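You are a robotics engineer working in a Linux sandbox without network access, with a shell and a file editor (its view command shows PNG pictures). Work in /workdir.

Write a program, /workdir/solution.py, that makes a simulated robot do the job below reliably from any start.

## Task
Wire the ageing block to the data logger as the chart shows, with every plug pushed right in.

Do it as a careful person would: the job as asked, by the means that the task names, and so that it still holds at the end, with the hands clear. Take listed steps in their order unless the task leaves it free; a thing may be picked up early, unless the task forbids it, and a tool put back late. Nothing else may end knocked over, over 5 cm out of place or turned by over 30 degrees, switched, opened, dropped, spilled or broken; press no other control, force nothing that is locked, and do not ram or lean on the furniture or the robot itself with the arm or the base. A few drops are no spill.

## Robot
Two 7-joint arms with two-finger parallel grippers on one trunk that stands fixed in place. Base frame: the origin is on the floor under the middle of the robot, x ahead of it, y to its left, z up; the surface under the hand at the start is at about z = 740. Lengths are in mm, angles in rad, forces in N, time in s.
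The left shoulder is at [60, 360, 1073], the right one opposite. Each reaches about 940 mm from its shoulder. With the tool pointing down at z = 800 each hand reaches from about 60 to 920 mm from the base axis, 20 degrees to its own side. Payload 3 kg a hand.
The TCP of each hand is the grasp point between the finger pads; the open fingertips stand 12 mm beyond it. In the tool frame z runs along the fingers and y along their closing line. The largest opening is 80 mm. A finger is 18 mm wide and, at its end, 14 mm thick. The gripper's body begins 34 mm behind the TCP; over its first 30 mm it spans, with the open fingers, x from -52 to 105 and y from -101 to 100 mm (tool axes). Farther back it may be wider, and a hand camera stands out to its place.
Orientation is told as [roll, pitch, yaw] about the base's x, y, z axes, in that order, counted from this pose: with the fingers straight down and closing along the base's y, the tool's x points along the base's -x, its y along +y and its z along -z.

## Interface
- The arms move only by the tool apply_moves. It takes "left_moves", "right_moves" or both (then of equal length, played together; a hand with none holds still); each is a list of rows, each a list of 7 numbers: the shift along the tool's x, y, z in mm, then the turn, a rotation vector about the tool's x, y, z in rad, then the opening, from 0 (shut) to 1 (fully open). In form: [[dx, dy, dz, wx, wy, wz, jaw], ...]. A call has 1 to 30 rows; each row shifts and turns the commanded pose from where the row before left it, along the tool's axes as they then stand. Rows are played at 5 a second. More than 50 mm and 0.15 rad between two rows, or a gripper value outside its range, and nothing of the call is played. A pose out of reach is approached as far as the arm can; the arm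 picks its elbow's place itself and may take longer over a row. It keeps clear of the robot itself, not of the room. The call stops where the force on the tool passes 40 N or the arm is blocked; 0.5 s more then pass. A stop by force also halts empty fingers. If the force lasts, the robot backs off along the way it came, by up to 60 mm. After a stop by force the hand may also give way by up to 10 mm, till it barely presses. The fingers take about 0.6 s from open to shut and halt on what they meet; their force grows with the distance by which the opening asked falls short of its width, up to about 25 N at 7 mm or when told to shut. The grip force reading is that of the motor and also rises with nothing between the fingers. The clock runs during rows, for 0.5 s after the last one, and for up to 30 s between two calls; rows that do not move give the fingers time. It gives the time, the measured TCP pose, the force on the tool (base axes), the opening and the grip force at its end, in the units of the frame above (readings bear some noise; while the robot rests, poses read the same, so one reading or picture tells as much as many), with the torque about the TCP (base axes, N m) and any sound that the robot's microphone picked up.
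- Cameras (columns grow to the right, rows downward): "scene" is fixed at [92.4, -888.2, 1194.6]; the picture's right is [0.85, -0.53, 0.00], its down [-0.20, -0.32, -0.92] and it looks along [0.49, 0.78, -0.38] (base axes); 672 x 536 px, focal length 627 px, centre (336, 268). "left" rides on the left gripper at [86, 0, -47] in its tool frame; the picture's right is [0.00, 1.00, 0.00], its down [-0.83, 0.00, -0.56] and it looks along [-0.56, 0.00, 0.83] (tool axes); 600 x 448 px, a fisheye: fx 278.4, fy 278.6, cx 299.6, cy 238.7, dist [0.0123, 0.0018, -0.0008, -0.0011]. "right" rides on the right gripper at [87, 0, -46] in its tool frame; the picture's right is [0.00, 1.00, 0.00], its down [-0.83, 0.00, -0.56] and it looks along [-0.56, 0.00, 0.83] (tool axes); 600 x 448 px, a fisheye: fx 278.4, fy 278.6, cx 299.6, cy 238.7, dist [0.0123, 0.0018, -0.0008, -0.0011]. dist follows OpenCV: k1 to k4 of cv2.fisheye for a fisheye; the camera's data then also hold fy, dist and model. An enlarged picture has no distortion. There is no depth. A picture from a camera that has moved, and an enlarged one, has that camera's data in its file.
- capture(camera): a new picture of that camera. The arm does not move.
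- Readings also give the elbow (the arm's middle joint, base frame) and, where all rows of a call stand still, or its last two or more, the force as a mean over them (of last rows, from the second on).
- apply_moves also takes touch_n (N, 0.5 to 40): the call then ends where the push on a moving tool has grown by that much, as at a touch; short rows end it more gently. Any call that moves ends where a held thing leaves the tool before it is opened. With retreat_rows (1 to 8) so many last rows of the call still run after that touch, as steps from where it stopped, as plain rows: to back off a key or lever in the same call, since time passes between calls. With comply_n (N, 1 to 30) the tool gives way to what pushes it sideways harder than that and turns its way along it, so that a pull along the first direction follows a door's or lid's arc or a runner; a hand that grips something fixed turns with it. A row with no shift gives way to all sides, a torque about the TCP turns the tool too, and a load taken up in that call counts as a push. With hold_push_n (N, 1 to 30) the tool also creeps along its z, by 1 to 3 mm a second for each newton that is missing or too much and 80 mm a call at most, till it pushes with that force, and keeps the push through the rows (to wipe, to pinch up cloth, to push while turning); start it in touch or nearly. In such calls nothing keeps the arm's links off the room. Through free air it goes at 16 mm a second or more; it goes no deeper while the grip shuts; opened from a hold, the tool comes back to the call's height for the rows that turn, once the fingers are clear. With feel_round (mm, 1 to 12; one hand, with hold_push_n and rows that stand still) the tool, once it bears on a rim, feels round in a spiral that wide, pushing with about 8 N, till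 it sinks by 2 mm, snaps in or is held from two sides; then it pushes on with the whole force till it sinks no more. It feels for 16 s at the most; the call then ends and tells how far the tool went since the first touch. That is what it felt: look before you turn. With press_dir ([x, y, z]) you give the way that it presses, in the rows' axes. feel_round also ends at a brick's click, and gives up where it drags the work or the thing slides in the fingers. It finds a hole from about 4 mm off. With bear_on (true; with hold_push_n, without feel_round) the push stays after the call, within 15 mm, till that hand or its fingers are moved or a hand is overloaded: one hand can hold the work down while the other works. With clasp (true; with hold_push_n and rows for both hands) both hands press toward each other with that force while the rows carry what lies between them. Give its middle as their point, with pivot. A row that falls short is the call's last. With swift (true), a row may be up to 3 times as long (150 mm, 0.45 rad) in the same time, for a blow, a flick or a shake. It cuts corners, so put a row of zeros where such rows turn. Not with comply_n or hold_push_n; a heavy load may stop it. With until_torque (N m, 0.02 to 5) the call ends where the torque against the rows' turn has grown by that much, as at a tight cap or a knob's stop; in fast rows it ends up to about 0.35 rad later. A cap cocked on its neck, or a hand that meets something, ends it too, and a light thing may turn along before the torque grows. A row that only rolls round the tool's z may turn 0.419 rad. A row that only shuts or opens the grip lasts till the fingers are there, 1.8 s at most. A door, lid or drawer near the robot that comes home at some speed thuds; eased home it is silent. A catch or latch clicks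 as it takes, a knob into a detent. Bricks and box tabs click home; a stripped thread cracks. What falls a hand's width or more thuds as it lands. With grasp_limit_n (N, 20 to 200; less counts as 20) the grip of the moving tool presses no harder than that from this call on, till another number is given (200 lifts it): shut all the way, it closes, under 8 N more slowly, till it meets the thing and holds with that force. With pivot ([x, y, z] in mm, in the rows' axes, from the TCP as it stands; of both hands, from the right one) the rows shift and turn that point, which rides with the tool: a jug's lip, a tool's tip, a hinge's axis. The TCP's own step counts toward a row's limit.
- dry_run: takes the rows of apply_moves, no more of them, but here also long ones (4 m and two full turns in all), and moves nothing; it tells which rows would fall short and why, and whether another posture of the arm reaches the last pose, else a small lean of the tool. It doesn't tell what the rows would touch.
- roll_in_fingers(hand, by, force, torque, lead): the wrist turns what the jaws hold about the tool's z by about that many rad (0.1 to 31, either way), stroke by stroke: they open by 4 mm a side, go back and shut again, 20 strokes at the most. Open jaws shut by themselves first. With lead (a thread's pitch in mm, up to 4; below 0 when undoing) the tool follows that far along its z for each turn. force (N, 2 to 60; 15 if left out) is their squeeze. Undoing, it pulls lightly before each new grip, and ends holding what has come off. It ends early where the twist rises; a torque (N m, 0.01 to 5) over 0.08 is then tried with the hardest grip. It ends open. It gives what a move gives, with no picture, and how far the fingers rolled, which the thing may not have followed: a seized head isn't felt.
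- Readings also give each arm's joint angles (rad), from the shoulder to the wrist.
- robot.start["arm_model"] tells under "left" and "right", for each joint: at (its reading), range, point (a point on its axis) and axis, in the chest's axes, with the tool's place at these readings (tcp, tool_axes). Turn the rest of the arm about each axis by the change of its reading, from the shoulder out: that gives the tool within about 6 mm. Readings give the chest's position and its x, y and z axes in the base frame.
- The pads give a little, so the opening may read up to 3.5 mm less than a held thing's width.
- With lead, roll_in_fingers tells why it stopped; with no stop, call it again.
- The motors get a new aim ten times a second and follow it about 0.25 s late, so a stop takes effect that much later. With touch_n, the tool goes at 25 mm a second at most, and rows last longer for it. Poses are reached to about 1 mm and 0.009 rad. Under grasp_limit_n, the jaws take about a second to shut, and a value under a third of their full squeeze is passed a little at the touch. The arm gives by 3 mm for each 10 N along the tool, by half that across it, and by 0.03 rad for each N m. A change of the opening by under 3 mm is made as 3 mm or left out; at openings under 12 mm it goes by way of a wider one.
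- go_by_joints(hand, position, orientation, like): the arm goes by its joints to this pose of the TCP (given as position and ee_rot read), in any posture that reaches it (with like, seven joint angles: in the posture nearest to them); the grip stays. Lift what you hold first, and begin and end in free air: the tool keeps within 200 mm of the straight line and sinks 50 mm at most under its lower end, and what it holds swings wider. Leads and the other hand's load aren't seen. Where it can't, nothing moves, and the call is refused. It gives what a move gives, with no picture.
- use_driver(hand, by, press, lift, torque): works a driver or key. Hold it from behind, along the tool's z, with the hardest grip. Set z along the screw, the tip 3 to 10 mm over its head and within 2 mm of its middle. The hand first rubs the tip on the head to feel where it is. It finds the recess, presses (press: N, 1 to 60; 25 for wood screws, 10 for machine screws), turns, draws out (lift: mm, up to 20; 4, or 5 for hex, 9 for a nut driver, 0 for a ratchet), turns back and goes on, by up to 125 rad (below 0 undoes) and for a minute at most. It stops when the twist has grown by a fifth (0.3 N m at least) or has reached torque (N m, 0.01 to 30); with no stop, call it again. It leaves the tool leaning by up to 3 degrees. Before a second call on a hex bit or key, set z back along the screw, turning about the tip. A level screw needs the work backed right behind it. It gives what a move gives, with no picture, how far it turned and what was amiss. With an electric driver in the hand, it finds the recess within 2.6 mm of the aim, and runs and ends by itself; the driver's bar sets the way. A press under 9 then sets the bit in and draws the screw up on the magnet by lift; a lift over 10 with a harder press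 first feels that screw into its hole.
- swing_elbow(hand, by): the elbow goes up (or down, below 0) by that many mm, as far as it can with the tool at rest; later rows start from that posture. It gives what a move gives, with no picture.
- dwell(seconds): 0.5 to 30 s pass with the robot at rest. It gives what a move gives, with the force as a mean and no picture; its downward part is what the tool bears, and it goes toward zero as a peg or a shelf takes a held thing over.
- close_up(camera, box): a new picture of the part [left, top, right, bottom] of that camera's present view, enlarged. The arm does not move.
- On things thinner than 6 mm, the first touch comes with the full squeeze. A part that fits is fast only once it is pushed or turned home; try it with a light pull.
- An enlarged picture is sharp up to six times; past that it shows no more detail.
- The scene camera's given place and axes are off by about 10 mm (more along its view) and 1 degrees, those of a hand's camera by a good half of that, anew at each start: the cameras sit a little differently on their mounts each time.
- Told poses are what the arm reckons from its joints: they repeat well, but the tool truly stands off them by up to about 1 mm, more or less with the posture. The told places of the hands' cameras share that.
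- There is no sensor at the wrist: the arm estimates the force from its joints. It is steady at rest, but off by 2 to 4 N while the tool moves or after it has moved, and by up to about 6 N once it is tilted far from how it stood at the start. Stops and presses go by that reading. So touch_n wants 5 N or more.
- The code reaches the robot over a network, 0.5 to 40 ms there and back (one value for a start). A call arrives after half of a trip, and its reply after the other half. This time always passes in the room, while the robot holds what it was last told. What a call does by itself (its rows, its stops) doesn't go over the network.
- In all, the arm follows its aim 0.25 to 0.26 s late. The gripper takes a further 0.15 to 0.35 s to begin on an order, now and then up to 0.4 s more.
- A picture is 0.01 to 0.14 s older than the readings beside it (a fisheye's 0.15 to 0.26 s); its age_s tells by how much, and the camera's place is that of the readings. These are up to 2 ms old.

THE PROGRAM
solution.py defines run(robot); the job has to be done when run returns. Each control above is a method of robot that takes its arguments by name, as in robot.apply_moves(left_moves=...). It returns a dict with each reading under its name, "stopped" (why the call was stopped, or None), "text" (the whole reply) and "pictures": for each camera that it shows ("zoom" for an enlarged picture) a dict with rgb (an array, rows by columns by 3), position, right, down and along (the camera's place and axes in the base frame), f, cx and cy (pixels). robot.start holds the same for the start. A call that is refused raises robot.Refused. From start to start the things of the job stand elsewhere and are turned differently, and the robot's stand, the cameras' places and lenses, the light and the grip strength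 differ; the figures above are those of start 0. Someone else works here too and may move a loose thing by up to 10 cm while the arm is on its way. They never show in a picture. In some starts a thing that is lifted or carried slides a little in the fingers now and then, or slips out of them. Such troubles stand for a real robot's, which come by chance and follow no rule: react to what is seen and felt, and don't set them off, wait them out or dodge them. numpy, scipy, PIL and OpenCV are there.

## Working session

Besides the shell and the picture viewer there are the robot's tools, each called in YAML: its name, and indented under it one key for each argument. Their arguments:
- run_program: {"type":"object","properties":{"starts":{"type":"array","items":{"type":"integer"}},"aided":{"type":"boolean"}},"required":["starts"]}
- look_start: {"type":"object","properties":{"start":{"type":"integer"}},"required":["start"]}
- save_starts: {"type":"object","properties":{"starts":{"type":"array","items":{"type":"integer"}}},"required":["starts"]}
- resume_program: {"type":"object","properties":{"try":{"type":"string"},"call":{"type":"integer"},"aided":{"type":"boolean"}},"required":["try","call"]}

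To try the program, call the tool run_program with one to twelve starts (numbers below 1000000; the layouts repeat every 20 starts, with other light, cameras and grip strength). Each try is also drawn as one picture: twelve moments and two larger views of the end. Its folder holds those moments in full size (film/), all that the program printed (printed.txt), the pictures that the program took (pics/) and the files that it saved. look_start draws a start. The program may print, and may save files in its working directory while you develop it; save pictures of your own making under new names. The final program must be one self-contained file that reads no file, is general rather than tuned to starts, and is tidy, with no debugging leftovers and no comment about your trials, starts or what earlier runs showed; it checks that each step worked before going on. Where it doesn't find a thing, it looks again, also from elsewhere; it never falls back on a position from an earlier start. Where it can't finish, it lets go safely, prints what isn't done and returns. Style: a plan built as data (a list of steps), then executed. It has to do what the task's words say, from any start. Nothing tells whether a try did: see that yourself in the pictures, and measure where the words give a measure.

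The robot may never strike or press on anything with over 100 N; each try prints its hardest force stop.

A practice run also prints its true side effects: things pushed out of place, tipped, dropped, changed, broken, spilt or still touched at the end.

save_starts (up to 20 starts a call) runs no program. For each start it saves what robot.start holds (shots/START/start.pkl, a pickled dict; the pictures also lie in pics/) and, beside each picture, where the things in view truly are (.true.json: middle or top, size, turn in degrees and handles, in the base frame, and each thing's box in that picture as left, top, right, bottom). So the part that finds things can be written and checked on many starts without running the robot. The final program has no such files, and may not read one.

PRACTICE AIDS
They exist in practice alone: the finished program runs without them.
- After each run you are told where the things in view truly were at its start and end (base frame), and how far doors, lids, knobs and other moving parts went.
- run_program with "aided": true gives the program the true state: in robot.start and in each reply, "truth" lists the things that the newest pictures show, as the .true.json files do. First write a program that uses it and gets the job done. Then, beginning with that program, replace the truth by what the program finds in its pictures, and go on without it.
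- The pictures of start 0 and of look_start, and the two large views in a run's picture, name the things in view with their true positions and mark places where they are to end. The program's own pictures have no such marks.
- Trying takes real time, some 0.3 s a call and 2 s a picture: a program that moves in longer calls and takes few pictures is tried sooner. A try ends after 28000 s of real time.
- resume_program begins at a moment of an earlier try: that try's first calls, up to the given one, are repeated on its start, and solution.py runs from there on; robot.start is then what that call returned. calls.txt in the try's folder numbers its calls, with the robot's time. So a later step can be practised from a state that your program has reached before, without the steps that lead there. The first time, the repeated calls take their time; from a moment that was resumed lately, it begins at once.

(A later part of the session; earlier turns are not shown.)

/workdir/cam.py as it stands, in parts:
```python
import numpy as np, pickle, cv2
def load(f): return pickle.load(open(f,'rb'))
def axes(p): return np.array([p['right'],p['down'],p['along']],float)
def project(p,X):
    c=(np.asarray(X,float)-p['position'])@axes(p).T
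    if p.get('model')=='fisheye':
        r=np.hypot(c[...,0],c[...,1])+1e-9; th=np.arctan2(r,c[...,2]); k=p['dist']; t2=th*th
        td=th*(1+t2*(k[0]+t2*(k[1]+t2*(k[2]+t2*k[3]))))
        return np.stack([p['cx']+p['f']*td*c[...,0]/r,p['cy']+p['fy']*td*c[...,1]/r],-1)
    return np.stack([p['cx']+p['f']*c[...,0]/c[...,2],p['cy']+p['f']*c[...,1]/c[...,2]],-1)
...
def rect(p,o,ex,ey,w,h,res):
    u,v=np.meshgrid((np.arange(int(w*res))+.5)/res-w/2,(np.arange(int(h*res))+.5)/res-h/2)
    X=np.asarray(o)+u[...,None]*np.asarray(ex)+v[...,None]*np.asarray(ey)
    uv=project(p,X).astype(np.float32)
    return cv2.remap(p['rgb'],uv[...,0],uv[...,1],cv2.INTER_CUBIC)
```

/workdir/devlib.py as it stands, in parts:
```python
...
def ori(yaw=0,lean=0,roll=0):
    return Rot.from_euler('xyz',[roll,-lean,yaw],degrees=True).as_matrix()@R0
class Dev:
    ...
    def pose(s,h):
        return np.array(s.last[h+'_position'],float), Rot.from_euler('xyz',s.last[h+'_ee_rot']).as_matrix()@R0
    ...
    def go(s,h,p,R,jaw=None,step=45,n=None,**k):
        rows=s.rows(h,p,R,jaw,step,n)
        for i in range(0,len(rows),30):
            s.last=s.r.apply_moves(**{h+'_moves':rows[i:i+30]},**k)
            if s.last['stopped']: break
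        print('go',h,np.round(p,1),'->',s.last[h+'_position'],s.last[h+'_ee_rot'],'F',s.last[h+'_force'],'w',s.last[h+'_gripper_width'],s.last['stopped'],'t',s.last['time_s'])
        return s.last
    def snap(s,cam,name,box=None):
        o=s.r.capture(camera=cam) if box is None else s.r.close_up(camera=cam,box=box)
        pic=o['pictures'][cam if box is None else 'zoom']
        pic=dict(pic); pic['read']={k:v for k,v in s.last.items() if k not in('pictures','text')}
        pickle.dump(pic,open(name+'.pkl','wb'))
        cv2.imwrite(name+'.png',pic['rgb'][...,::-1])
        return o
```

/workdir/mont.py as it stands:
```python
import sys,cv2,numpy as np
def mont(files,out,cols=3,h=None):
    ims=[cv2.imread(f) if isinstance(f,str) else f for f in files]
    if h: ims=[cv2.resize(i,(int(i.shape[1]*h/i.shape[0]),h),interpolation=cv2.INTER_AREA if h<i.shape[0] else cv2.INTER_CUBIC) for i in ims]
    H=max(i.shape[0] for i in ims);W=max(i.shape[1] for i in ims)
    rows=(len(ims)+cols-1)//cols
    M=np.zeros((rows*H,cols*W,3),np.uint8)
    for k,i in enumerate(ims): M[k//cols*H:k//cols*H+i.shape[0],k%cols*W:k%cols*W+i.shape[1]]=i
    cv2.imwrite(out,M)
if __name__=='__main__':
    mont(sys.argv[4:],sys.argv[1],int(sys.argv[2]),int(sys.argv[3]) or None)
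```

View /workdir/v/m.png

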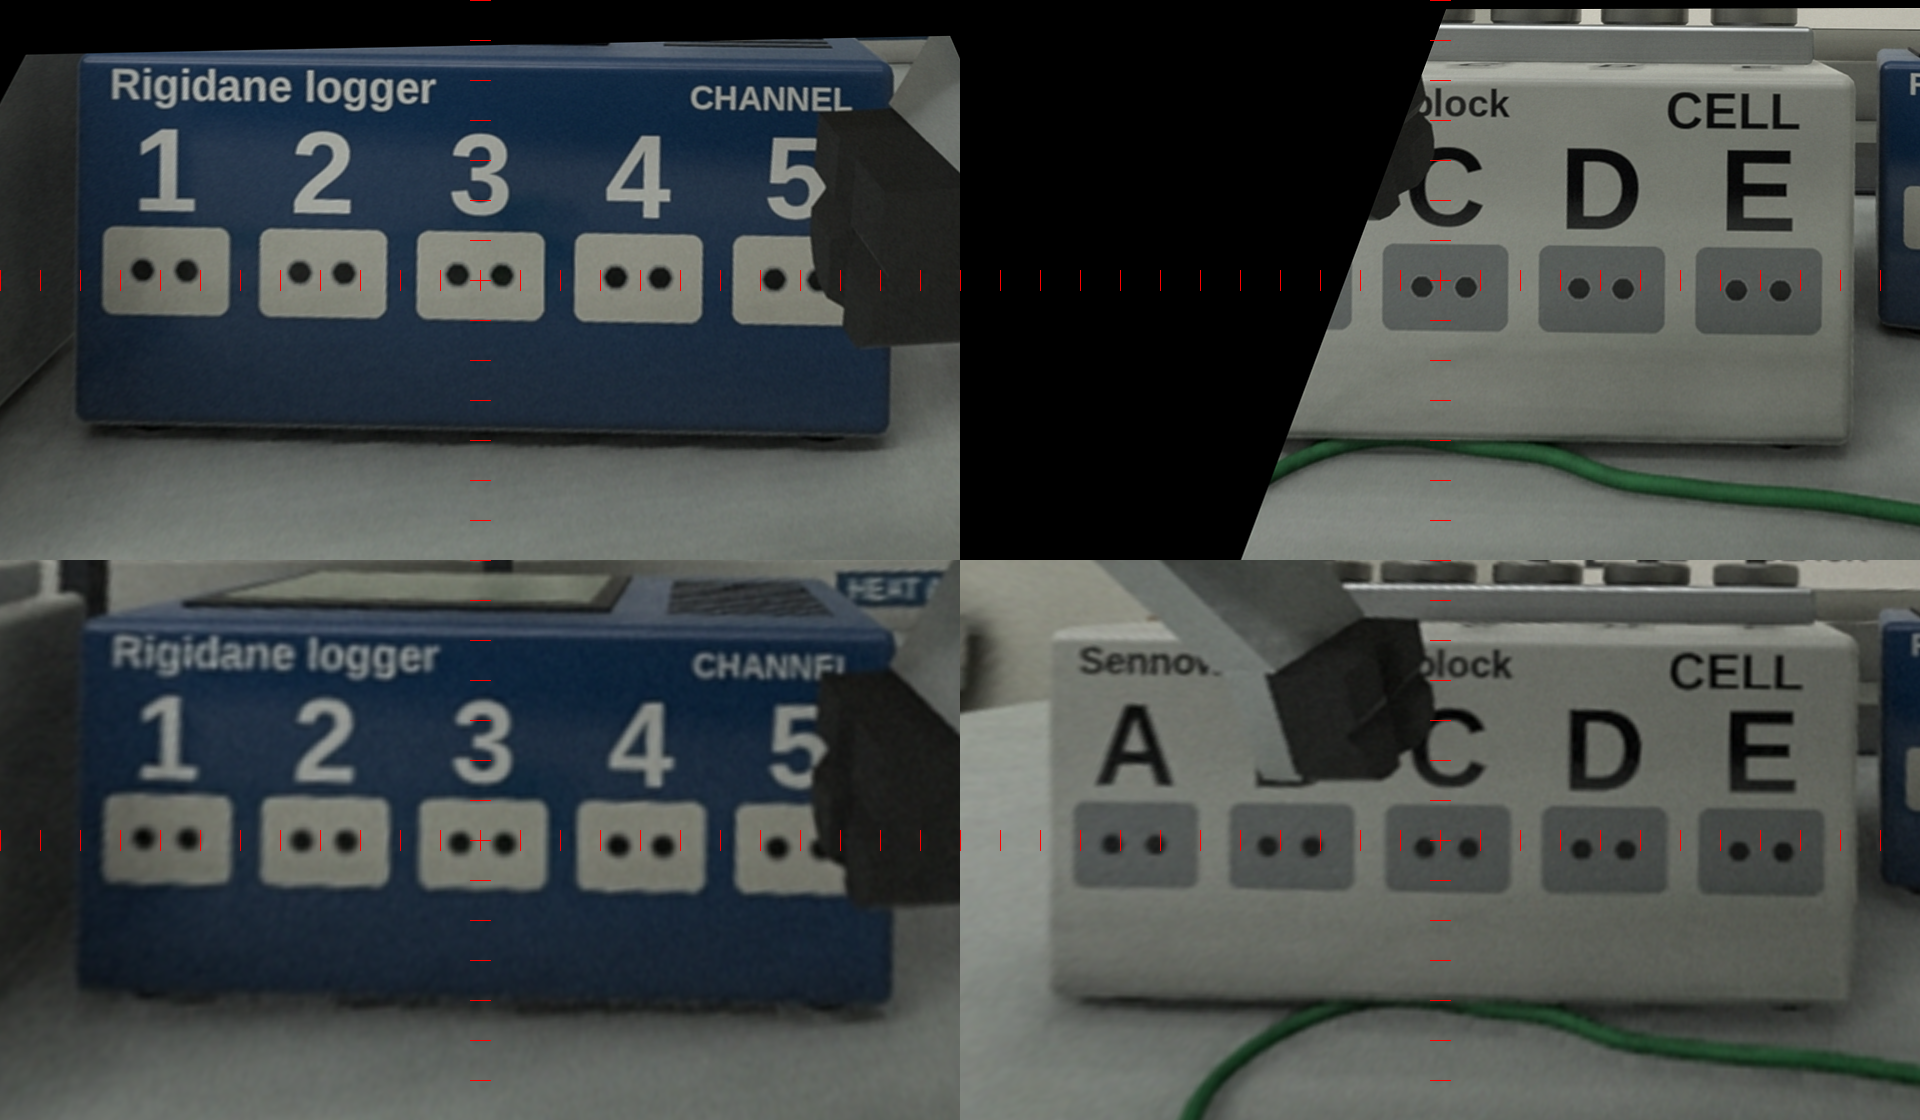

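```bash
cd /workdir; sed -i "s/def load(f): return pickle.load(open(f,'rb'))/def load(f):\n    p=pickle.load(open(f,'rb')); p['cx']-=.5; p['cy']-=.5; return p/" cam.py; cat > ba0.py <<'E'
from cam import *
from mont import mont
from scipy.spatial.transform import Rotation as Rot
from scipy.optimize import least_squares
R0=np.diag([-1.,1.,-1.])
R='runs/003_start0/'
def sock_t(kind,res):
    s=4*res
    bg,pl,ho={'L':(50,130,20),'B':(125,85,25)}[kind]
    im=np.full((int(26*s),int(36*s)),bg,np.uint8)
    cv2.rectangle(im,(2*s,2*s),(34*s-1,24*s-1),pl,-1)
    for u in(-5.6,5.6): cv2.circle(im,(int((18+u)*s*16-8),int(13*s*16-8)),int(2.8*s*16),ho,-1,cv2.LINE_AA,4)
    return cv2.GaussianBlur(cv2.resize(im,None,fx=.25,fy=.25,interpolation=cv2.INTER_AREA),(0,0),.5*res)
def corr(p,x):
    q=dict(p); A=axes(p); Rt=Rot.from_euler('xyz',p['read']['right_ee_rot']).as_matrix()@R0
    q['position']=p['position']+Rt@x[:3]; A=A@(Rt@Rot.from_rotvec(x[3:6]).as_matrix()@Rt.T).T
    q['right'],q['down'],q['along']=A; return q
def peak(m):
    _,s,_,(j,i)=cv2.minMaxLoc(m)
    if not(0<i<m.shape[0]-1 and 0<j<m.shape[1]-1): return 0,j,i
    f=lambda a,b,c:.5*(a-c)/(a-2*b+c)
    return s,j+f(*m[i,j-1:j+2]),i+f(*m[i-1:i+2,j])
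def sock(b,k,z,pitch):
    ex=np.array([np.sin(b[2]),-np.cos(b[2]),0]); return np.array([b[0],b[1],z])+ex*pitch*(k-2),ex
pics=[load(R+f'{a}{k}.pkl') for k in range(8) for a in 'bz']
x=np.array([0,0,0,0,0,0,623,-166,-.18,575,58,.03,787,40,1.])
for it in range(3):
    obs=[]
    for n,p in enumerate(pics):
        q=corr(p,x)
        for bi,kind in enumerate('LB'):
            for k in range(5):
                c,ex=sock(x[6+3*bi:9+3*bi],k,x[12],x[13])
                W=(60,56) if it==0 else (44,34)
                im=cv2.cvtColor(rect(q,c,ex,[0,0,-1],*W,3),cv2.COLOR_RGB2GRAY)
                m=cv2.matchTemplate(im,sock_t(kind,3),cv2.TM_CCOEFF_NORMED)
                s,j,i=peak(m)
                if s>.88: obs.append((n,bi,k,project(q,c+ex*(j-(m.shape[1]-1)/2)/3-np.array([0,0,1])*(i-(m.shape[0]-1)/2)/3)))
    def res(x):
        Q=[corr(p,x) for p in pics]
        for q in Q: q['f']=q['f']*x[14]; q['fy']=q.get('fy',q['f']/x[14])*x[14]
        r=[]
        for n,bi,k,uv in obs:
            c,_=sock(x[6+3*bi:9+3*bi],k,x[12],x[13]); r.append((project(Q[n],c)-uv)/Q[n]['f']*np.linalg.norm(c-Q[n]['position']))
        return np.ravel(r)
    o=least_squares(res,x,loss='soft_l1',f_scale=.5,x_scale='jac');x=o.x
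    print(len(obs),x.round(3),res(x).std())
r=res(x).reshape(-1,2)
for n in range(16):
    m=[i for i,o_ in enumerate(obs) if o_[0]==n]
    if m: print(n,len(m),r[m].mean(0).round(2),r[m].std(0).round(2))
print(np.sqrt(np.diag(np.linalg.inv(o.jac.T@o.jac)))*.3)
for p in pics[::2]:
    Rt=Rot.from_euler('xyz',p['read']['right_ee_rot']).as_matrix()@R0
    print((Rt.T@(p['position']-p['read']['right_position'])).round(2),(axes(p)@Rt).round(4).ravel())
np.save('x0.npy',x)
E
python3 ba0.py
```

```text
82 [-1.58750e+01 -8.33100e+00  2.92300e+00  1.60000e-02  3.00000e-03
  6.00000e-03  6.43062e+02 -1.77734e+02 -1.89000e-01  5.95251e+02
  4.79200e+01  2.40000e-02  7.87614e+02  4.01260e+01  1.00600e+00] 1.0616299879720537
100 [-1.73960e+01 -9.44700e+00  1.21000e+00  1.50000e-02  3.00000e-03
  2.00000e-03  6.44791e+02 -1.77951e+02 -1.85000e-01  5.96379e+02
  4.74350e+01  2.80000e-02  7.89033e+02  3.99710e+01  1.01000e+00] 1.0175117172565962
93 [-1.87850e+01 -1.03940e+01  2.36000e+00  1.30000e-02  4.00000e-03
 -1.00000e-03  6.44976e+02 -1.78069e+02 -1.83000e-01  5.96364e+02
  4.70380e+01  2.70000e-02  7.89257e+02  3.99680e+01  1.00200e+00] 0.973468994648885
0 8 [-0.6  -0.42] [0.92 0.27]
1 7 [-1.05 -0.38] [1.11 0.2 ]
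2 4 [-0.16  1.52] [0.01 0.03]
3 4 [-0.75 -0.33] [0.12 0.05]
4 7 [ 1.33 -0.26] [0.31 0.08]
5 3 [ 0.61 -0.33] [0.08 0.03]
6 6 [0.28 1.03] [0.24 0.21]
7 5 [0.4  1.12] [0.15 0.24]
8 7 [0.37 0.06] [0.3  0.09]
9 5 [-0.32 -0.06] [0.45 0.14]
10 7 [-0.7   0.18] [0.48 0.21]
11 5 [-1.03  0.49] [0.4  0.33]
12 5 [-1.18 -0.17] [0.28 0.08]
13 5 [-1.39 -0.42] [0.32 0.1 ]
14 10 [2.18 0.08] [0.52 0.23]
15 5 [1.99 0.03] [0.35 0.16]
[0.64283531 0.63838187 0.73373385 0.00112165 0.00116267 0.00174524
 0.22048779 0.24805123 0.00239634 0.26479191 0.29829894 0.00210149
 0.33164093 0.06084773 0.00351382]
[ 8.683e+01  1.000e-02 -4.638e+01] [ 8.000e-04  1.000e+00 -1.300e-03 -8.264e-01 -1.000e-04 -5.630e-01
 -5.630e-01  1.700e-03  8.264e-01]
[ 87.24   0.2  -46.82] [ 3.000e-04  1.000e+00 -2.000e-03 -8.268e-01 -9.000e-04 -5.624e-01
 -5.624e-01  1.900e-03  8.269e-01]
[ 87.22  -0.18 -46.32] [-2.000e-04  1.000e+00 -4.000e-04 -8.265e-01 -3.000e-04 -5.629e-01
 -5.629e-01  3.000e-04  8.265e-01]
[ 87.24  -0.32 -46.35] [ 1.700e-03  1.000e+00 -6.000e-04 -8.268e-01  1.100e-03 -5.625e-01
 -5.624e-01  1.400e-03  8.268e-01]
[ 87.28  -0.23 -46.69] [ 1.600e-03  1.000e+00 -1.900e-03 -8.270e-01  3.000e-04 -5.621e-01
 -5.622e-01  2.500e-03  8.271e-01]
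[ 8.711e+01  4.000e-02 -4.648e+01] [ 1.800e-03  1.000e+00 -1.600e-03 -8.271e-01  6.000e-04 -5.621e-01
 -5.621e-01  2.400e-03  8.270e-01]
[ 86.79  -0.31 -46.45] [ 1.300e-03  1.000e+00 -1.800e-03 -8.268e-01  1.000e-04 -5.626e-01
 -5.626e-01  2.200e-03  8.266e-01]
[ 86.94   0.16 -46.64] [ 3.000e-04  1.000e+00 -1.000e-03 -8.265e-01 -3.000e-04 -5.628e-01
 -5.628e-01  9.000e-04  8.265e-01]
```

```bash
cd /workdir; cat >> devlib.py <<'E'
def unit(deg): a=np.radians(deg); return np.array([np.cos(a),np.sin(a),0.])
Z=np.array([0,0,1.])
def things(o,name): return [t for t in o.get('truth',[]) if t['name']==name]
def show(o,*names):
    for t in o.get('truth',[]):
        if any(n in t['name'] for n in names): print('   ',t['name'],t['centre'],t.get('yaw'),t.get('tilt'),t.get('foot_top_z'))
E
cat > solution.py <<'E'
import sys; sys.path.insert(0,'/workdir')
from devlib import *
def run(robot):
    d=Dev(robot); h='right'
    d.go('left',[450,350,1000],ori(0,0))
    c=np.array([502,-131,753.5]); a=241-360; g=c-unit(a)*10
    d.go(h,[450,-130,950],ori(a/2,10),jaw=.5)
    d.go(h,g+Z*60,ori(a,20)); robot.dwell(seconds=.5)
    d.snap(h,'c0')
    d.go(h,g,ori(a,20),step=12); robot.dwell(seconds=.5)
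    show(d.snap(h,'c1'),'green plug')
    d.go(h,g,ori(a,20),jaw=0); robot.dwell(seconds=.5)
    show(d.snap(h,'c2'),'green plug')
    d.go(h,g+Z*60,ori(a,20),step=20); robot.dwell(seconds=.5)
    show(d.snap(h,'c3'),'green plug'); d.snap('scene','c3s',[200,200,520,440])
    b=-11; n=unit(b); ex=unit(b-90)
    s=np.array([701,-190,787])-n*60+ex*40
    t=s+Z*7-n*(23+15+10)
    d.go(h,t-n*30+Z*20,ori(b,20),step=20); robot.dwell(seconds=.5)
    show(d.snap(h,'c4'),'green plug','logger'); d.snap('scene','c4s',[200,200,520,440])
    d.go(h,t,ori(b,20),step=10); robot.dwell(seconds=.5)
    show(d.snap(h,'c5'),'green plug','logger'); d.snap(h,'c5z',[230,230,430,430]); d.snap('scene','c5s',[360,270,460,350])
E
```

```text
(no output)
```

run_program:
  starts: [0]
  aided: true

```text
start 0: the program ran to its end; ended at 23 s after 24 calls; force stops 0; side effects: tc green b is still touched; picture: runs/004_start0/film.png
truly, at the start (base frame, mm): red lead middle [504.0, -344.0, 742.0]; red plug middle [645.0, -335.0, 746.0], turned -97.0 degrees; red plug middle [639.0, -384.0, 746.0], turned -97.0 degrees; yellow lead middle [457.0, 398.0, 742.0]; yellow plug middle [597.0, 382.0, 746.0], turned -107.0 degrees; yellow plug middle [583.0, 334.0, 746.0], turned -107.0 degrees; green lead middle [561.0, -12.0, 742.0]; green plug middle [545.0, -156.0, 746.0], turned 151.0 degrees; green plug middle [502.0, -131.0, 746.0], turned 151.0 degrees; blue lead middle [442.0, 282.0, 742.0]; blue plug middle [581.0, 261.0, 746.0], turned -109.0 degrees; blue plug middle [565.0, 214.0, 746.0], turned -109.0 degrees; black lead middle [530.0, -558.0, 742.0]; black plug middle [638.0, -467.0, 746.0], turned -60.0 degrees; black plug middle [663.0, -510.0, 746.0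], turned -60.0 degrees; ageing block middle [654.0, 49.0, 800.0], turned -89.0 degrees
truly, at the end (base frame, mm): red lead middle [504.0, -344.0, 742.0]; red plug middle [645.0, -335.0, 746.0], turned -97.0 degrees; red plug middle [639.0, -384.0, 746.0], turned -97.0 degrees; yellow lead middle [457.0, 398.0, 742.0]; yellow plug middle [597.0, 382.0, 746.0], turned -107.0 degrees; yellow plug middle [583.0, 334.0, 746.0], turned -107.0 degrees; green lead middle [457.0, -186.0, 751.0]; green plug middle [580.0, -165.0, 746.0], turned -117.0 degrees; green plug middle [599.0, -211.0, 786.0], turned -101.0 degrees; blue lead middle [442.0, 282.0, 742.0]; blue plug middle [581.0, 261.0, 746.0], turned -109.0 degrees; blue plug middle [565.0, 214.0, 746.0], turned -109.0 degrees; black lead middle [530.0, -558.0, 742.0]; black plug middle [638.0, -467.0, 746.0], turned -60.0 degrees; black plug middle [663.0, -510.0, 746.0], turned -60.0 degrees; data logger middle [701.0, -190.0, 790.0], turned -101.0 degrees
go left [ 450  350 1000] -> [450.2, 350.5, 1000.2] [-0.003, -0.002, -0.002] F [0.7, -1.4, 1.9] w 80.1 None t 2.1
go right [ 450 -130  950] -> [450.1, -129.9, 950.2] [-0.002, -0.178, -1.044] F [1.0, 0.8, 0.1] w 39.9 None t 4.2
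go right [ 506.8 -122.3  813.5] -> [507.1, -122.7, 812.7] [-0.002, -0.349, -2.072] F [1.0, 0.1, -0.8] w 39.9 None t 8.6
go right [ 506.8 -122.3  753.5] -> [506.3, -120.9, 754.6] [-0.002, -0.347, -2.077] F [1.3, -0.1, 1.4] w 39.9 None t 11.1
    green plug [545.0, -156.0, 746.0] 151.0 90 [740.0, 753.0]
    green plug [502.0, -131.0, 746.0] 151.0 90 [740.0, 753.0]
go right [ 506.8 -122.3  753.5] -> [506.8, -122.2, 754.6] [0.002, -0.345, -2.077] F [1.5, 1.2, 2.7] w 21.3 None t 13.3
    green plug [545.0, -156.0, 746.0] 151.0 90 [740.0, 753.0]
    green plug [502.0, -132.0, 747.0] 151.0 90 [740.0, 753.0]
go right [ 506.8 -122.3  813.5] -> [506.9, -122.7, 812.5] [0.002, -0.353, -2.077] F [0.8, 1.3, -1.0] w 21.3 None t 15.5
    green plug [545.0, -156.0, 746.0] 151.0 90 [740.0, 753.0]
    green plug [502.0, -133.0, 805.0] 151.0 90 [798.0, 811.0]
go right [ 557.9 -202.9  814. ] -> [558.0, -202.4, 813.2] [0.005, -0.351, -0.199] F [1.0, -0.3, -1.2] w 21.3 None t 19.9
    green plug [580.0, -165.0, 746.0] -117.0 90 [740.0, 753.0]
    green plug [569.0, -205.0, 805.0] -101.0 94 [797.0, 813.0]
    data logger [701.0, -190.0, 790.0] -101.0 0 [740.0, 840.0]
go right [ 587.4 -208.7  794. ] -> [587.4, -209.0, 794.1] [0.001, -0.349, -0.19] F [1.7, -0.9, -0.3] w 21.3 None t 22.2
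    green plug [580.0, -165.0, 746.0] -117.0 90 [740.0, 753.0]
    green plug [599.0, -211.0, 786.0] -101.0 93 [778.0, 794.0]
    data logger [701.0, -190.0, 790.0] -101.0 0 [740.0, 840.0]
```

```bash
cd /workdir/runs/004_start0; python3 ../../mont.py ../../v/m.png 3 448 c0.png c1.png c2.png c3.png c3s.png c4.png c4s.png c5.png c5z.png c5s.png; cat calls.txt | tail -8 | cut -c1-150
```

```text
17 20.9 s dwell
18 20.9 s capture
19 20.9 s close_up
20 22.2 s apply_moves
21 23.2 s dwell
22 23.2 s capture
23 23.3 s close_up
24 23.3 s close_up
```

View /workdir/v/m.png

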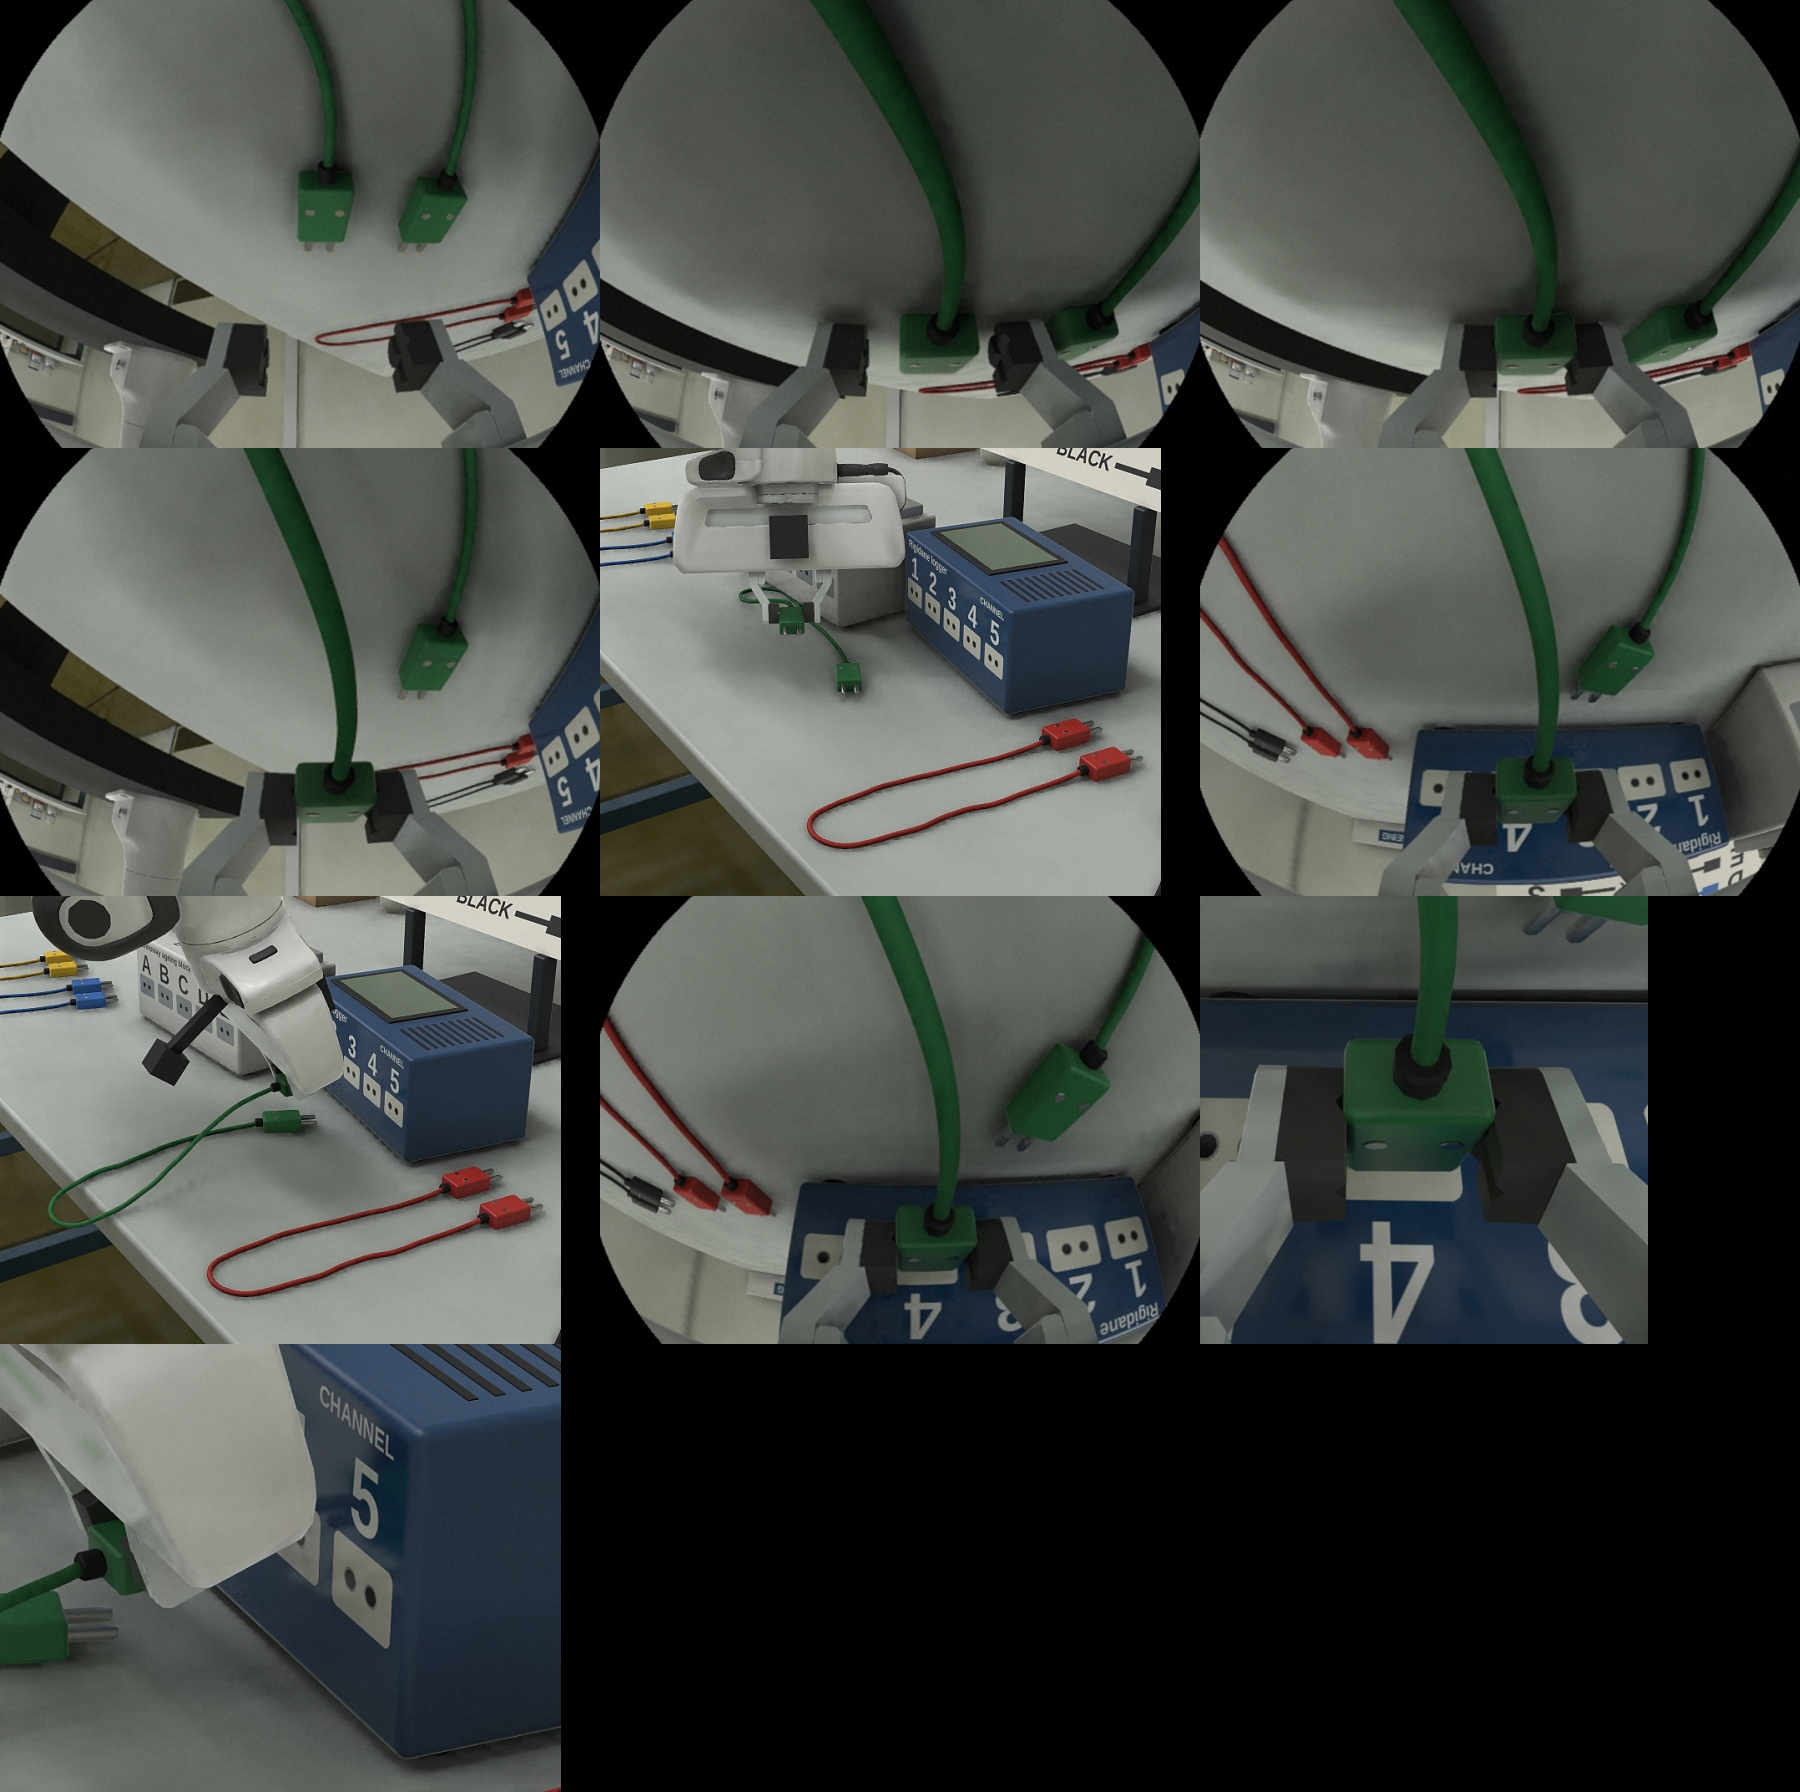

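```bash
cd /workdir; cat > solution.py <<'E'
import sys; sys.path.insert(0,'/workdir')
from devlib import *
def run(robot):
    d=Dev(robot); h='right'
    b=-11; n=unit(b); ex=unit(b-90)
    s=np.array([701,-190,787])-n*60+ex*40
    t=s+Z*7-n*(23+15+10)
    R=d.pose(h)[1]
    for k in range(16):
        o=robot.apply_moves(right_moves=[[*(R.T@n*2),0,0,0,0],[0]*7,[0]*7,[0]*7]); d.last=o
        p=np.array(o['right_position'])-s
        print(k,round(p@n,1),round(p@ex,1),round(p[2],1),'F',o['right_force'],o['right_ft_torque'],o['right_gripper_width'],o['stopped'],[l for l in o['text'].split('\n') if 'sound' in l or 'click' in l])
        print('    ',[(t['centre'],t['yaw'],t['tilt']) for t in o['truth'] if t['name'] in('green plug','data logger') and t['centre'][2]>770])
        if o['stopped']: break
    d.snap(h,'c5z',[230,230,430,430]); d.snap('scene','c5s',[360,270,460,350])
E
```

```text
(no output)
```

resume_program:
  try: "004_start0"
  call: 22
  aided: true

```text
start 0: the program ran to its end; ended at 44 s after 18 calls; force stops 0; side effects: tc green b is still touched; picture: runs/005_start0/film.png
truly, at the start (base frame, mm): red lead middle [504.0, -344.0, 742.0]; red plug middle [645.0, -335.0, 746.0], turned -97.0 degrees; red plug middle [639.0, -384.0, 746.0], turned -97.0 degrees; yellow lead middle [457.0, 398.0, 742.0]; yellow plug middle [597.0, 382.0, 746.0], turned -107.0 degrees; yellow plug middle [583.0, 334.0, 746.0], turned -107.0 degrees; green lead middle [561.0, -12.0, 742.0]; green plug middle [545.0, -156.0, 746.0], turned 151.0 degrees; green plug middle [502.0, -131.0, 746.0], turned 151.0 degrees; blue lead middle [442.0, 282.0, 742.0]; blue plug middle [581.0, 261.0, 746.0], turned -109.0 degrees; blue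 plug middle [565.0, 214.0, 746.0], turned -109.0 degrees; black lead middle [530.0, -558.0, 742.0]; black plug middle [638.0, -467.0, 746.0], turned -60.0 degrees; black plug middle [663.0, -510.0, 746.0], turned -60.0 degrees; ageing block middle [654.0, 49.0, 800.0], turned -89.0 degrees
truly, at the end (base frame, mm): red lead middle [504.0, -344.0, 742.0]; red plug middle [645.0, -335.0, 746.0], turned -97.0 degrees; red plug middle [639.0, -384.0, 746.0], turned -97.0 degrees; yellow lead middle [457.0, 398.0, 742.0]; yellow plug middle [597.0, 382.0, 746.0], turned -107.0 degrees; yellow plug middle [583.0, 334.0, 746.0], turned -107.0 degrees; green lead middle [473.0, -200.0, 752.0]; green plug middle [580.0, -164.0, 746.0], turned -118.0 degrees; green plug middle [623.0, -217.0, 785.0], turned -101.0 degrees; blue lead middle [442.0, 282.0, 742.0]; blue plug middle [581.0, 261.0, 746.0], turned -109.0 degrees; blue plug middle [565.0, 214.0, 746.0], turned -109.0 degrees; black lead middle [530.0, -558.0, 742.0]; black plug middle [638.0, -467.0, 746.0], turned -60.0 degrees; black plug middle [663.0, -510.0, 746.0], turned -60.0 degrees; data logger middle [702.0, -191.0, 790.0], turned -100.0 degrees
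0 -45.1 -0.5 7.1 F [0.8, -0.7, -1.1] [-0.01, 0.19, 0.09] 21.3 None []
     [([601.0, -211.0, 786.0], -101.0, 93), ([701.0, -190.0, 790.0], -101.0, 0)]
1 -43.9 -0.0 7.3 F [1.7, -1.0, -1.1] [-0.04, 0.28, 0.11] 21.3 None []
     [([602.0, -212.0, 786.0], -101.0, 93), ([701.0, -190.0, 790.0], -101.0, 0)]
2 -41.7 -0.1 7.1 F [2.5, -0.9, -0.4] [-0.01, 0.32, 0.03] 21.3 None []
     [([604.0, -212.0, 786.0], -101.0, 93), ([701.0, -190.0, 790.0], -101.0, 0)]
3 -39.4 -0.5 7.2 F [1.2, -0.8, -1.4] [-0.05, 0.13, -0.04] 21.3 None []
     [([607.0, -212.0, 786.0], -101.0, 93), ([701.0, -190.0, 790.0], -101.0, 0)]
4 -38.6 -0.5 6.0 F [-3.0, 0.9, -2.0] [-0.14, 0.21, -0.11] 21.3 None []
     [([608.0, -212.0, 785.0], -101.0, 93), ([701.0, -190.0, 790.0], -101.0, 0)]
5 -36.6 -0.1 4.9 F [-3.1, 0.7, -5.0] [-0.12, 0.25, -0.1] 21.3 None []
     [([609.0, -213.0, 784.0], -101.0, 93), ([701.0, -190.0, 790.0], -101.0, 0)]
6 -35.1 -0.1 5.0 F [-2.0, 1.1, -4.9] [-0.11, 0.39, -0.02] 21.3 None []
     [([611.0, -214.0, 784.0], -101.0, 93), ([701.0, -190.0, 790.0], -101.0, 0)]
7 -32.6 -0.1 4.9 F [-2.6, -0.3, -4.9] [-0.04, 0.32, -0.11] 21.3 None []
     [([613.0, -214.0, 784.0], -101.0, 93), ([701.0, -190.0, 790.0], -101.0, 0)]
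8 -31.1 -0.2 5.1 F [-3.6, 0.6, -5.1] [0.01, 0.38, -0.08] 21.3 None []
     [([615.0, -214.0, 784.0], -101.0, 93), ([701.0, -190.0, 790.0], -101.0, 0)]
9 -31.1 -0.2 5.2 F [-11.0, -0.4, -3.9] [0.01, 0.41, -0.11] 21.3 None []
     [([615.0, -214.0, 784.0], -101.0, 92), ([701.0, -190.0, 790.0], -101.0, 0)]
10 -29.7 -0.1 5.7 F [-11.8, 0.1, -3.6] [0.07, 0.42, -0.07] 21.3 None []
     [([616.0, -215.0, 784.0], -101.0, 92), ([701.0, -190.0, 790.0], -101.0, 0)]
11 -28.0 0.0 5.9 F [-13.2, -0.2, -1.7] [0.15, 0.54, -0.06] 21.3 None []
     [([618.0, -215.0, 784.0], -101.0, 91), ([701.0, -190.0, 790.0], -101.0, 0)]
12 -23.9 -0.2 6.0 F [-7.3, -0.8, -2.1] [0.16, 0.43, -0.04] 21.3 None []
     [([622.0, -216.0, 784.0], -101.0, 91), ([701.0, -190.0, 790.0], -101.0, 0)]
13 -23.7 -0.1 6.1 F [-12.1, -0.2, -1.3] [0.14, 0.47, 0.0] 21.3 None []
     [([622.0, -216.0, 785.0], -101.0, 91), ([701.0, -190.0, 790.0], -101.0, 0)]
14 -23.2 0.3 6.3 F [-18.1, -0.2, 0.8] [0.11, 0.62, -0.05] 21.3 None []
     [([622.0, -216.0, 785.0], -101.0, 91), ([701.0, -190.0, 790.0], -101.0, 0)]
15 -21.7 0.9 6.6 F [-18.5, -0.3, -0.1] [0.02, 0.5, 0.07] 21.3 None []
     [([623.0, -217.0, 785.0], -101.0, 90), ([702.0, -191.0, 790.0], -100.0, 0)]
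```

```bash
cd /workdir; cat > aid1.py <<'E'
import sys; sys.path.insert(0,'/workdir')
from devlib import *
def wrap(a): return (a+180)%360-180
class A(Dev):
    def boxes(s):
        s.box={}
        s.go('left',[400,350,1000],ori(0,0)); s.go('right',[400,-350,1000],ori(0,0))
        for h,y in(('right',-200),('left',150)):
            s.go(h,[480,y,900],ori(0,15))
            for t in s.r.capture(camera=h)['truth']:
                if t['name'] in('ageing block','data logger'): s.box[t['name']]=t
            s.park(h)
        print(s.box)
    def park(s,h): s.go(h,[420,380 if h=='left' else -380,1000],ori(0,0))
    def plugs(s,col,h):
        P={}
        for c in(h,'scene'):
            for t in s.r.capture(camera=c)['truth']:
                if t['name']==col+' plug': P[tuple(t['centre'])]=t
        P=[t for t in P.values() if t['centre'][2]<770]
        print(col,[(t['centre'],t['yaw'],t['tilt']) for t in P])
        return P
    def sock(s,l):
        t=s.box['ageing block' if l in'ABCDE' else 'data logger']; k='ABCDE12345'.index(l)%5
        b=t['yaw']+90
        return np.array([*t['centre'][:2],785.])-unit(b)*60+unit(b-90)*40*(k-2),b
    def wire(s,h,t,l,tag,H=60):
        c=np.array([*t['centre'][:2],t['centre'][2]+7]); a=wrap(t['yaw']+90); g=c-unit(a)*10
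        s.go(h,[*g[:2],920],ori(a,20),jaw=.45)
        s.go(h,g+Z*30,ori(a,20)); s.go(h,g,ori(a,20),step=10); s.r.dwell(seconds=.5); s.snap(h,tag+'_0')
        s.go(h,g,ori(a,20),jaw=0)
        p,b=s.sock(l); n=unit(b)
        s.go(h,g+Z*20,ori(a,20),step=10)
        s.go(h,[*g[:2],880],ori(a,20),step=25)
        t=p+Z*7-n*(23+15+8)
        s.go(h,[*(t-n*30)[:2],880],ori(b,20),step=25)
        s.go(h,t-n*10,ori(b,20),step=20)
        s.go(h,t,ori(b,20),step=5); s.r.dwell(seconds=.5)
        o=s.snap(h,tag+'_1'); print([(x['centre'],x['yaw'],x['tilt']) for x in o['truth'] if 'plug' in x['name'] and np.linalg.norm(x['centre']-t)<25], p-n*38+0)
        o=s.go(h,t+n*29,ori(b,20),step=2.5); print((o[h+'_position']-p)@n)
        s.snap(h,tag+'_2')
        q,R=s.pose(h); s.go(h,q-n*4,R); q,R=s.pose(h); s.go(h,q,R,jaw=.34)
        s.go(h,q+Z*40-n*10,R,step=15); s.go(h,q+Z*130-n*50,R)
        o=s.snap(h,tag+'_3'); print('RESULT',tag,[(round((x['centre']-p)@n,1),x['centre'],x['yaw'],x['tilt']) for x in o['truth'] if 'plug' in x['name'] and np.linalg.norm(x['centre']-p)<35],[(x['name'],x['centre'],x['yaw']) for x in o['truth'] if x['name'] in s.box])
        for x in o['truth']:
            if x['name'] in s.box: s.box[x['name']]=x
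        s.park(h); s.snap('scene',tag+'_4')
E
cat > solution.py <<'E'
import sys; sys.path.insert(0,'/workdir')
from aid1 import *
def run(robot):
    d=A(robot); d.boxes()
    for col,h,key,s1,s2 in [('green','right',lambda t:t['centre'][0],'4','C'),('black','right',lambda t:-t['centre'][1],'E','3'),('blue','left',lambda t:t['centre'][1],'D','5'),('red','right',lambda t:t['centre'][1],'2','A'),('yellow','left',lambda t:t['centre'][1],'1','B')]:
        P=d.plugs(col,h)
        if not P: continue
        d.wire(h,min(P,key=key),s1,col+'1')
        P=d.plugs(col,h)
        if P: d.wire(h,P[0],s2,col+'2')
E
```

```text
(no output)
```

run_program:
  starts: [9]
  aided: true

```text
start 9: the program ran to its end; ended at 280 s after 249 calls; force stops 20, the hardest at 55 N; side effects: none; picture: runs/006_start9/film.png
truly, at the start (base frame, mm): red lead middle [663.0, -335.0, 742.0]; red plug middle [804.0, -323.0, 746.0], turned -96.0 degrees; red plug middle [799.0, -373.0, 746.0], turned -96.0 degrees; yellow lead middle [565.0, 365.0, 742.0]; yellow plug middle [692.0, 426.0, 746.0], turned -74.0 degrees; yellow plug middle [705.0, 378.0, 746.0], turned -75.0 degrees; green lead middle [588.0, 28.0, 742.0]; green plug middle [618.0, -110.0, 746.0], turned -178.0 degrees; green plug middle [568.0, -111.0, 746.0], turned -178.0 degrees; blue lead middle [463.0, 257.0, 741.0]; blue plug middle [591.0, 317.0, 746.0], turned -75.0 degrees; blue plug middle [604.0, 268.0, 746.0], turned -75.0 degrees; black lead middle [457.0, -395.0, 741.0]; black plug middle [597.0, -375.0, 746.0], turned -92.0 degrees; black plug middle [595.0, -425.0, 746.0], turned -92.0 degrees; ageing block middle [751.0, 95.0, 800.0], turned -84.0 degrees
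truly, at the end (base frame, mm): red lead middle [618.0, -216.0, 752.0]; red plug middle [768.0, -297.0, 746.0], turned -118.0 degrees; red plug middle [672.0, -98.0, 785.0], turned -87.0 degrees; yellow lead middle [547.0, 68.0, 751.0]; yellow plug middle [620.0, 263.0, 746.0], turned -27.0 degrees; yellow plug middle [675.0, -58.0, 785.0], turned -88.0 degrees; green lead middle [552.0, -69.0, 748.0]; green plug middle [661.0, 83.0, 746.0], turned -52.0 degrees; green plug middle [678.0, -177.0, 785.0], turned -91.0 degrees; blue lead middle [553.0, -98.0, 746.0]; blue plug middle [660.0, -217.0, 747.0], turned -119.0 degrees; blue plug middle [651.0, 32.0, 746.0], turned -42.0 degrees; black lead middle [542.0, -157.0, 743.0]; black plug middle [670.0, 8.0, 746.0], turned -44.0 degrees; black plug middle [567.0, -363.0, 746.0], turned -170.0 degrees
e t 257.5
go left [615.5 254.1 783. ] -> [616.6, 254.2, 810.8] [-0.021, -0.345, 1.098] F [2.4, 0.6, 2.5] w 36.4 stopped in row 4 (left hand): the force on the tool passed its limit at 40 N (the readings are from after the stop); the commanded pose is now the measured one t 258.9
go left [615.5 254.1 753. ] -> [620.3, 251.4, 802.2] [-0.117, -0.319, 1.14] F [-1.3, 2.0, 4.6] w 36.4 stopped in row 5 (left hand): the force on the tool passed its limit at 46 N (the readings are from after the stop); the commanded pose is now the measured one t 260.3
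go left [615.5 254.1 753. ] -> [621.9, 251.4, 797.7] [-0.162, -0.298, 1.154] F [1.7, 4.1, 3.4] w 36.4 stopped in row 2 (left hand): the force on the tool passed its limit at 48 N (the readings are from after the stop); the commanded pose is now the measured one t 262.4
go left [615.5 254.1 773. ] -> [622.2, 250.8, 799.3] [-0.16, -0.304, 1.155] F [2.1, 0.0, 0.0] w 0.0 stopped in row 3 (left hand): the force on the tool passed its limit at 50 N (the readings are from after the stop); the commanded pose is now the measured one t 263.9
go left [615.5 254.1 880. ] -> [622.7, 251.0, 798.5] [-0.159, -0.305, 1.155] F [0.0, 0.4, 1.9] w 0.0 stopped in row 1 (left hand): the force on the tool passed its limit at 40 N (the readings are from after the stop); the commanded pose is now the measured one t 264.6
go left [611.6 120.6 880. ] -> [611.4, 120.2, 879.7] [0.004, -0.342, 0.101] F [2.1, 0.7, -0.6] w 0.0 None t 266.8
go left [631.5 122.7 792. ] -> [631.9, 123.0, 792.0] [0.0, -0.349, 0.106] F [1.0, 2.1, 0.4] w 0.0 None t 268.5
go left [641.4 123.7 792. ] -> [641.7, 123.6, 792.0] [0.0, -0.349, 0.105] F [-0.2, 1.5, -0.8] w 0.0 None t 269.4
[] [649.35571572 124.53708641 785.        ]
go left [670.2 126.7 792. ] -> [669.6, 126.5, 792.6] [0.0, -0.349, 0.105] F [1.8, 1.2, 0.8] w 0.0 None t 273.4
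-17.661435690046336
go left [665.6 126.1 792.6] -> [665.6, 126.2, 792.3] [0.0, -0.349, 0.105] F [1.0, 0.0, -0.9] w 0.0 None t 274.1
go left [665.6 126.2 792.3] -> [665.6, 126.2, 792.3] [0.0, -0.349, 0.105] F [0.8, 0.0, -0.9] w 26.9 None t 275.2
go left [655.7 125.2 832.3] -> [654.6, 124.8, 831.9] [0.0, -0.349, 0.106] F [2.3, 0.8, 1.2] w 26.9 None t 276.3
go left [615.9 121.  922.3] -> [615.8, 122.0, 922.1] [0.0, -0.351, 0.104] F [1.7, 1.9, 1.1] w 26.9 None t 277.4
RESULT yellow2 [] [('ageing block', [751.0, 95.0, 800.0], -84.0)]
go left [ 420  380 1000] -> [419.7, 379.2, 1000.2] [-0.003, -0.007, -0.002] F [0.7, 0.5, -0.1] w 26.9 None t 279.6
```

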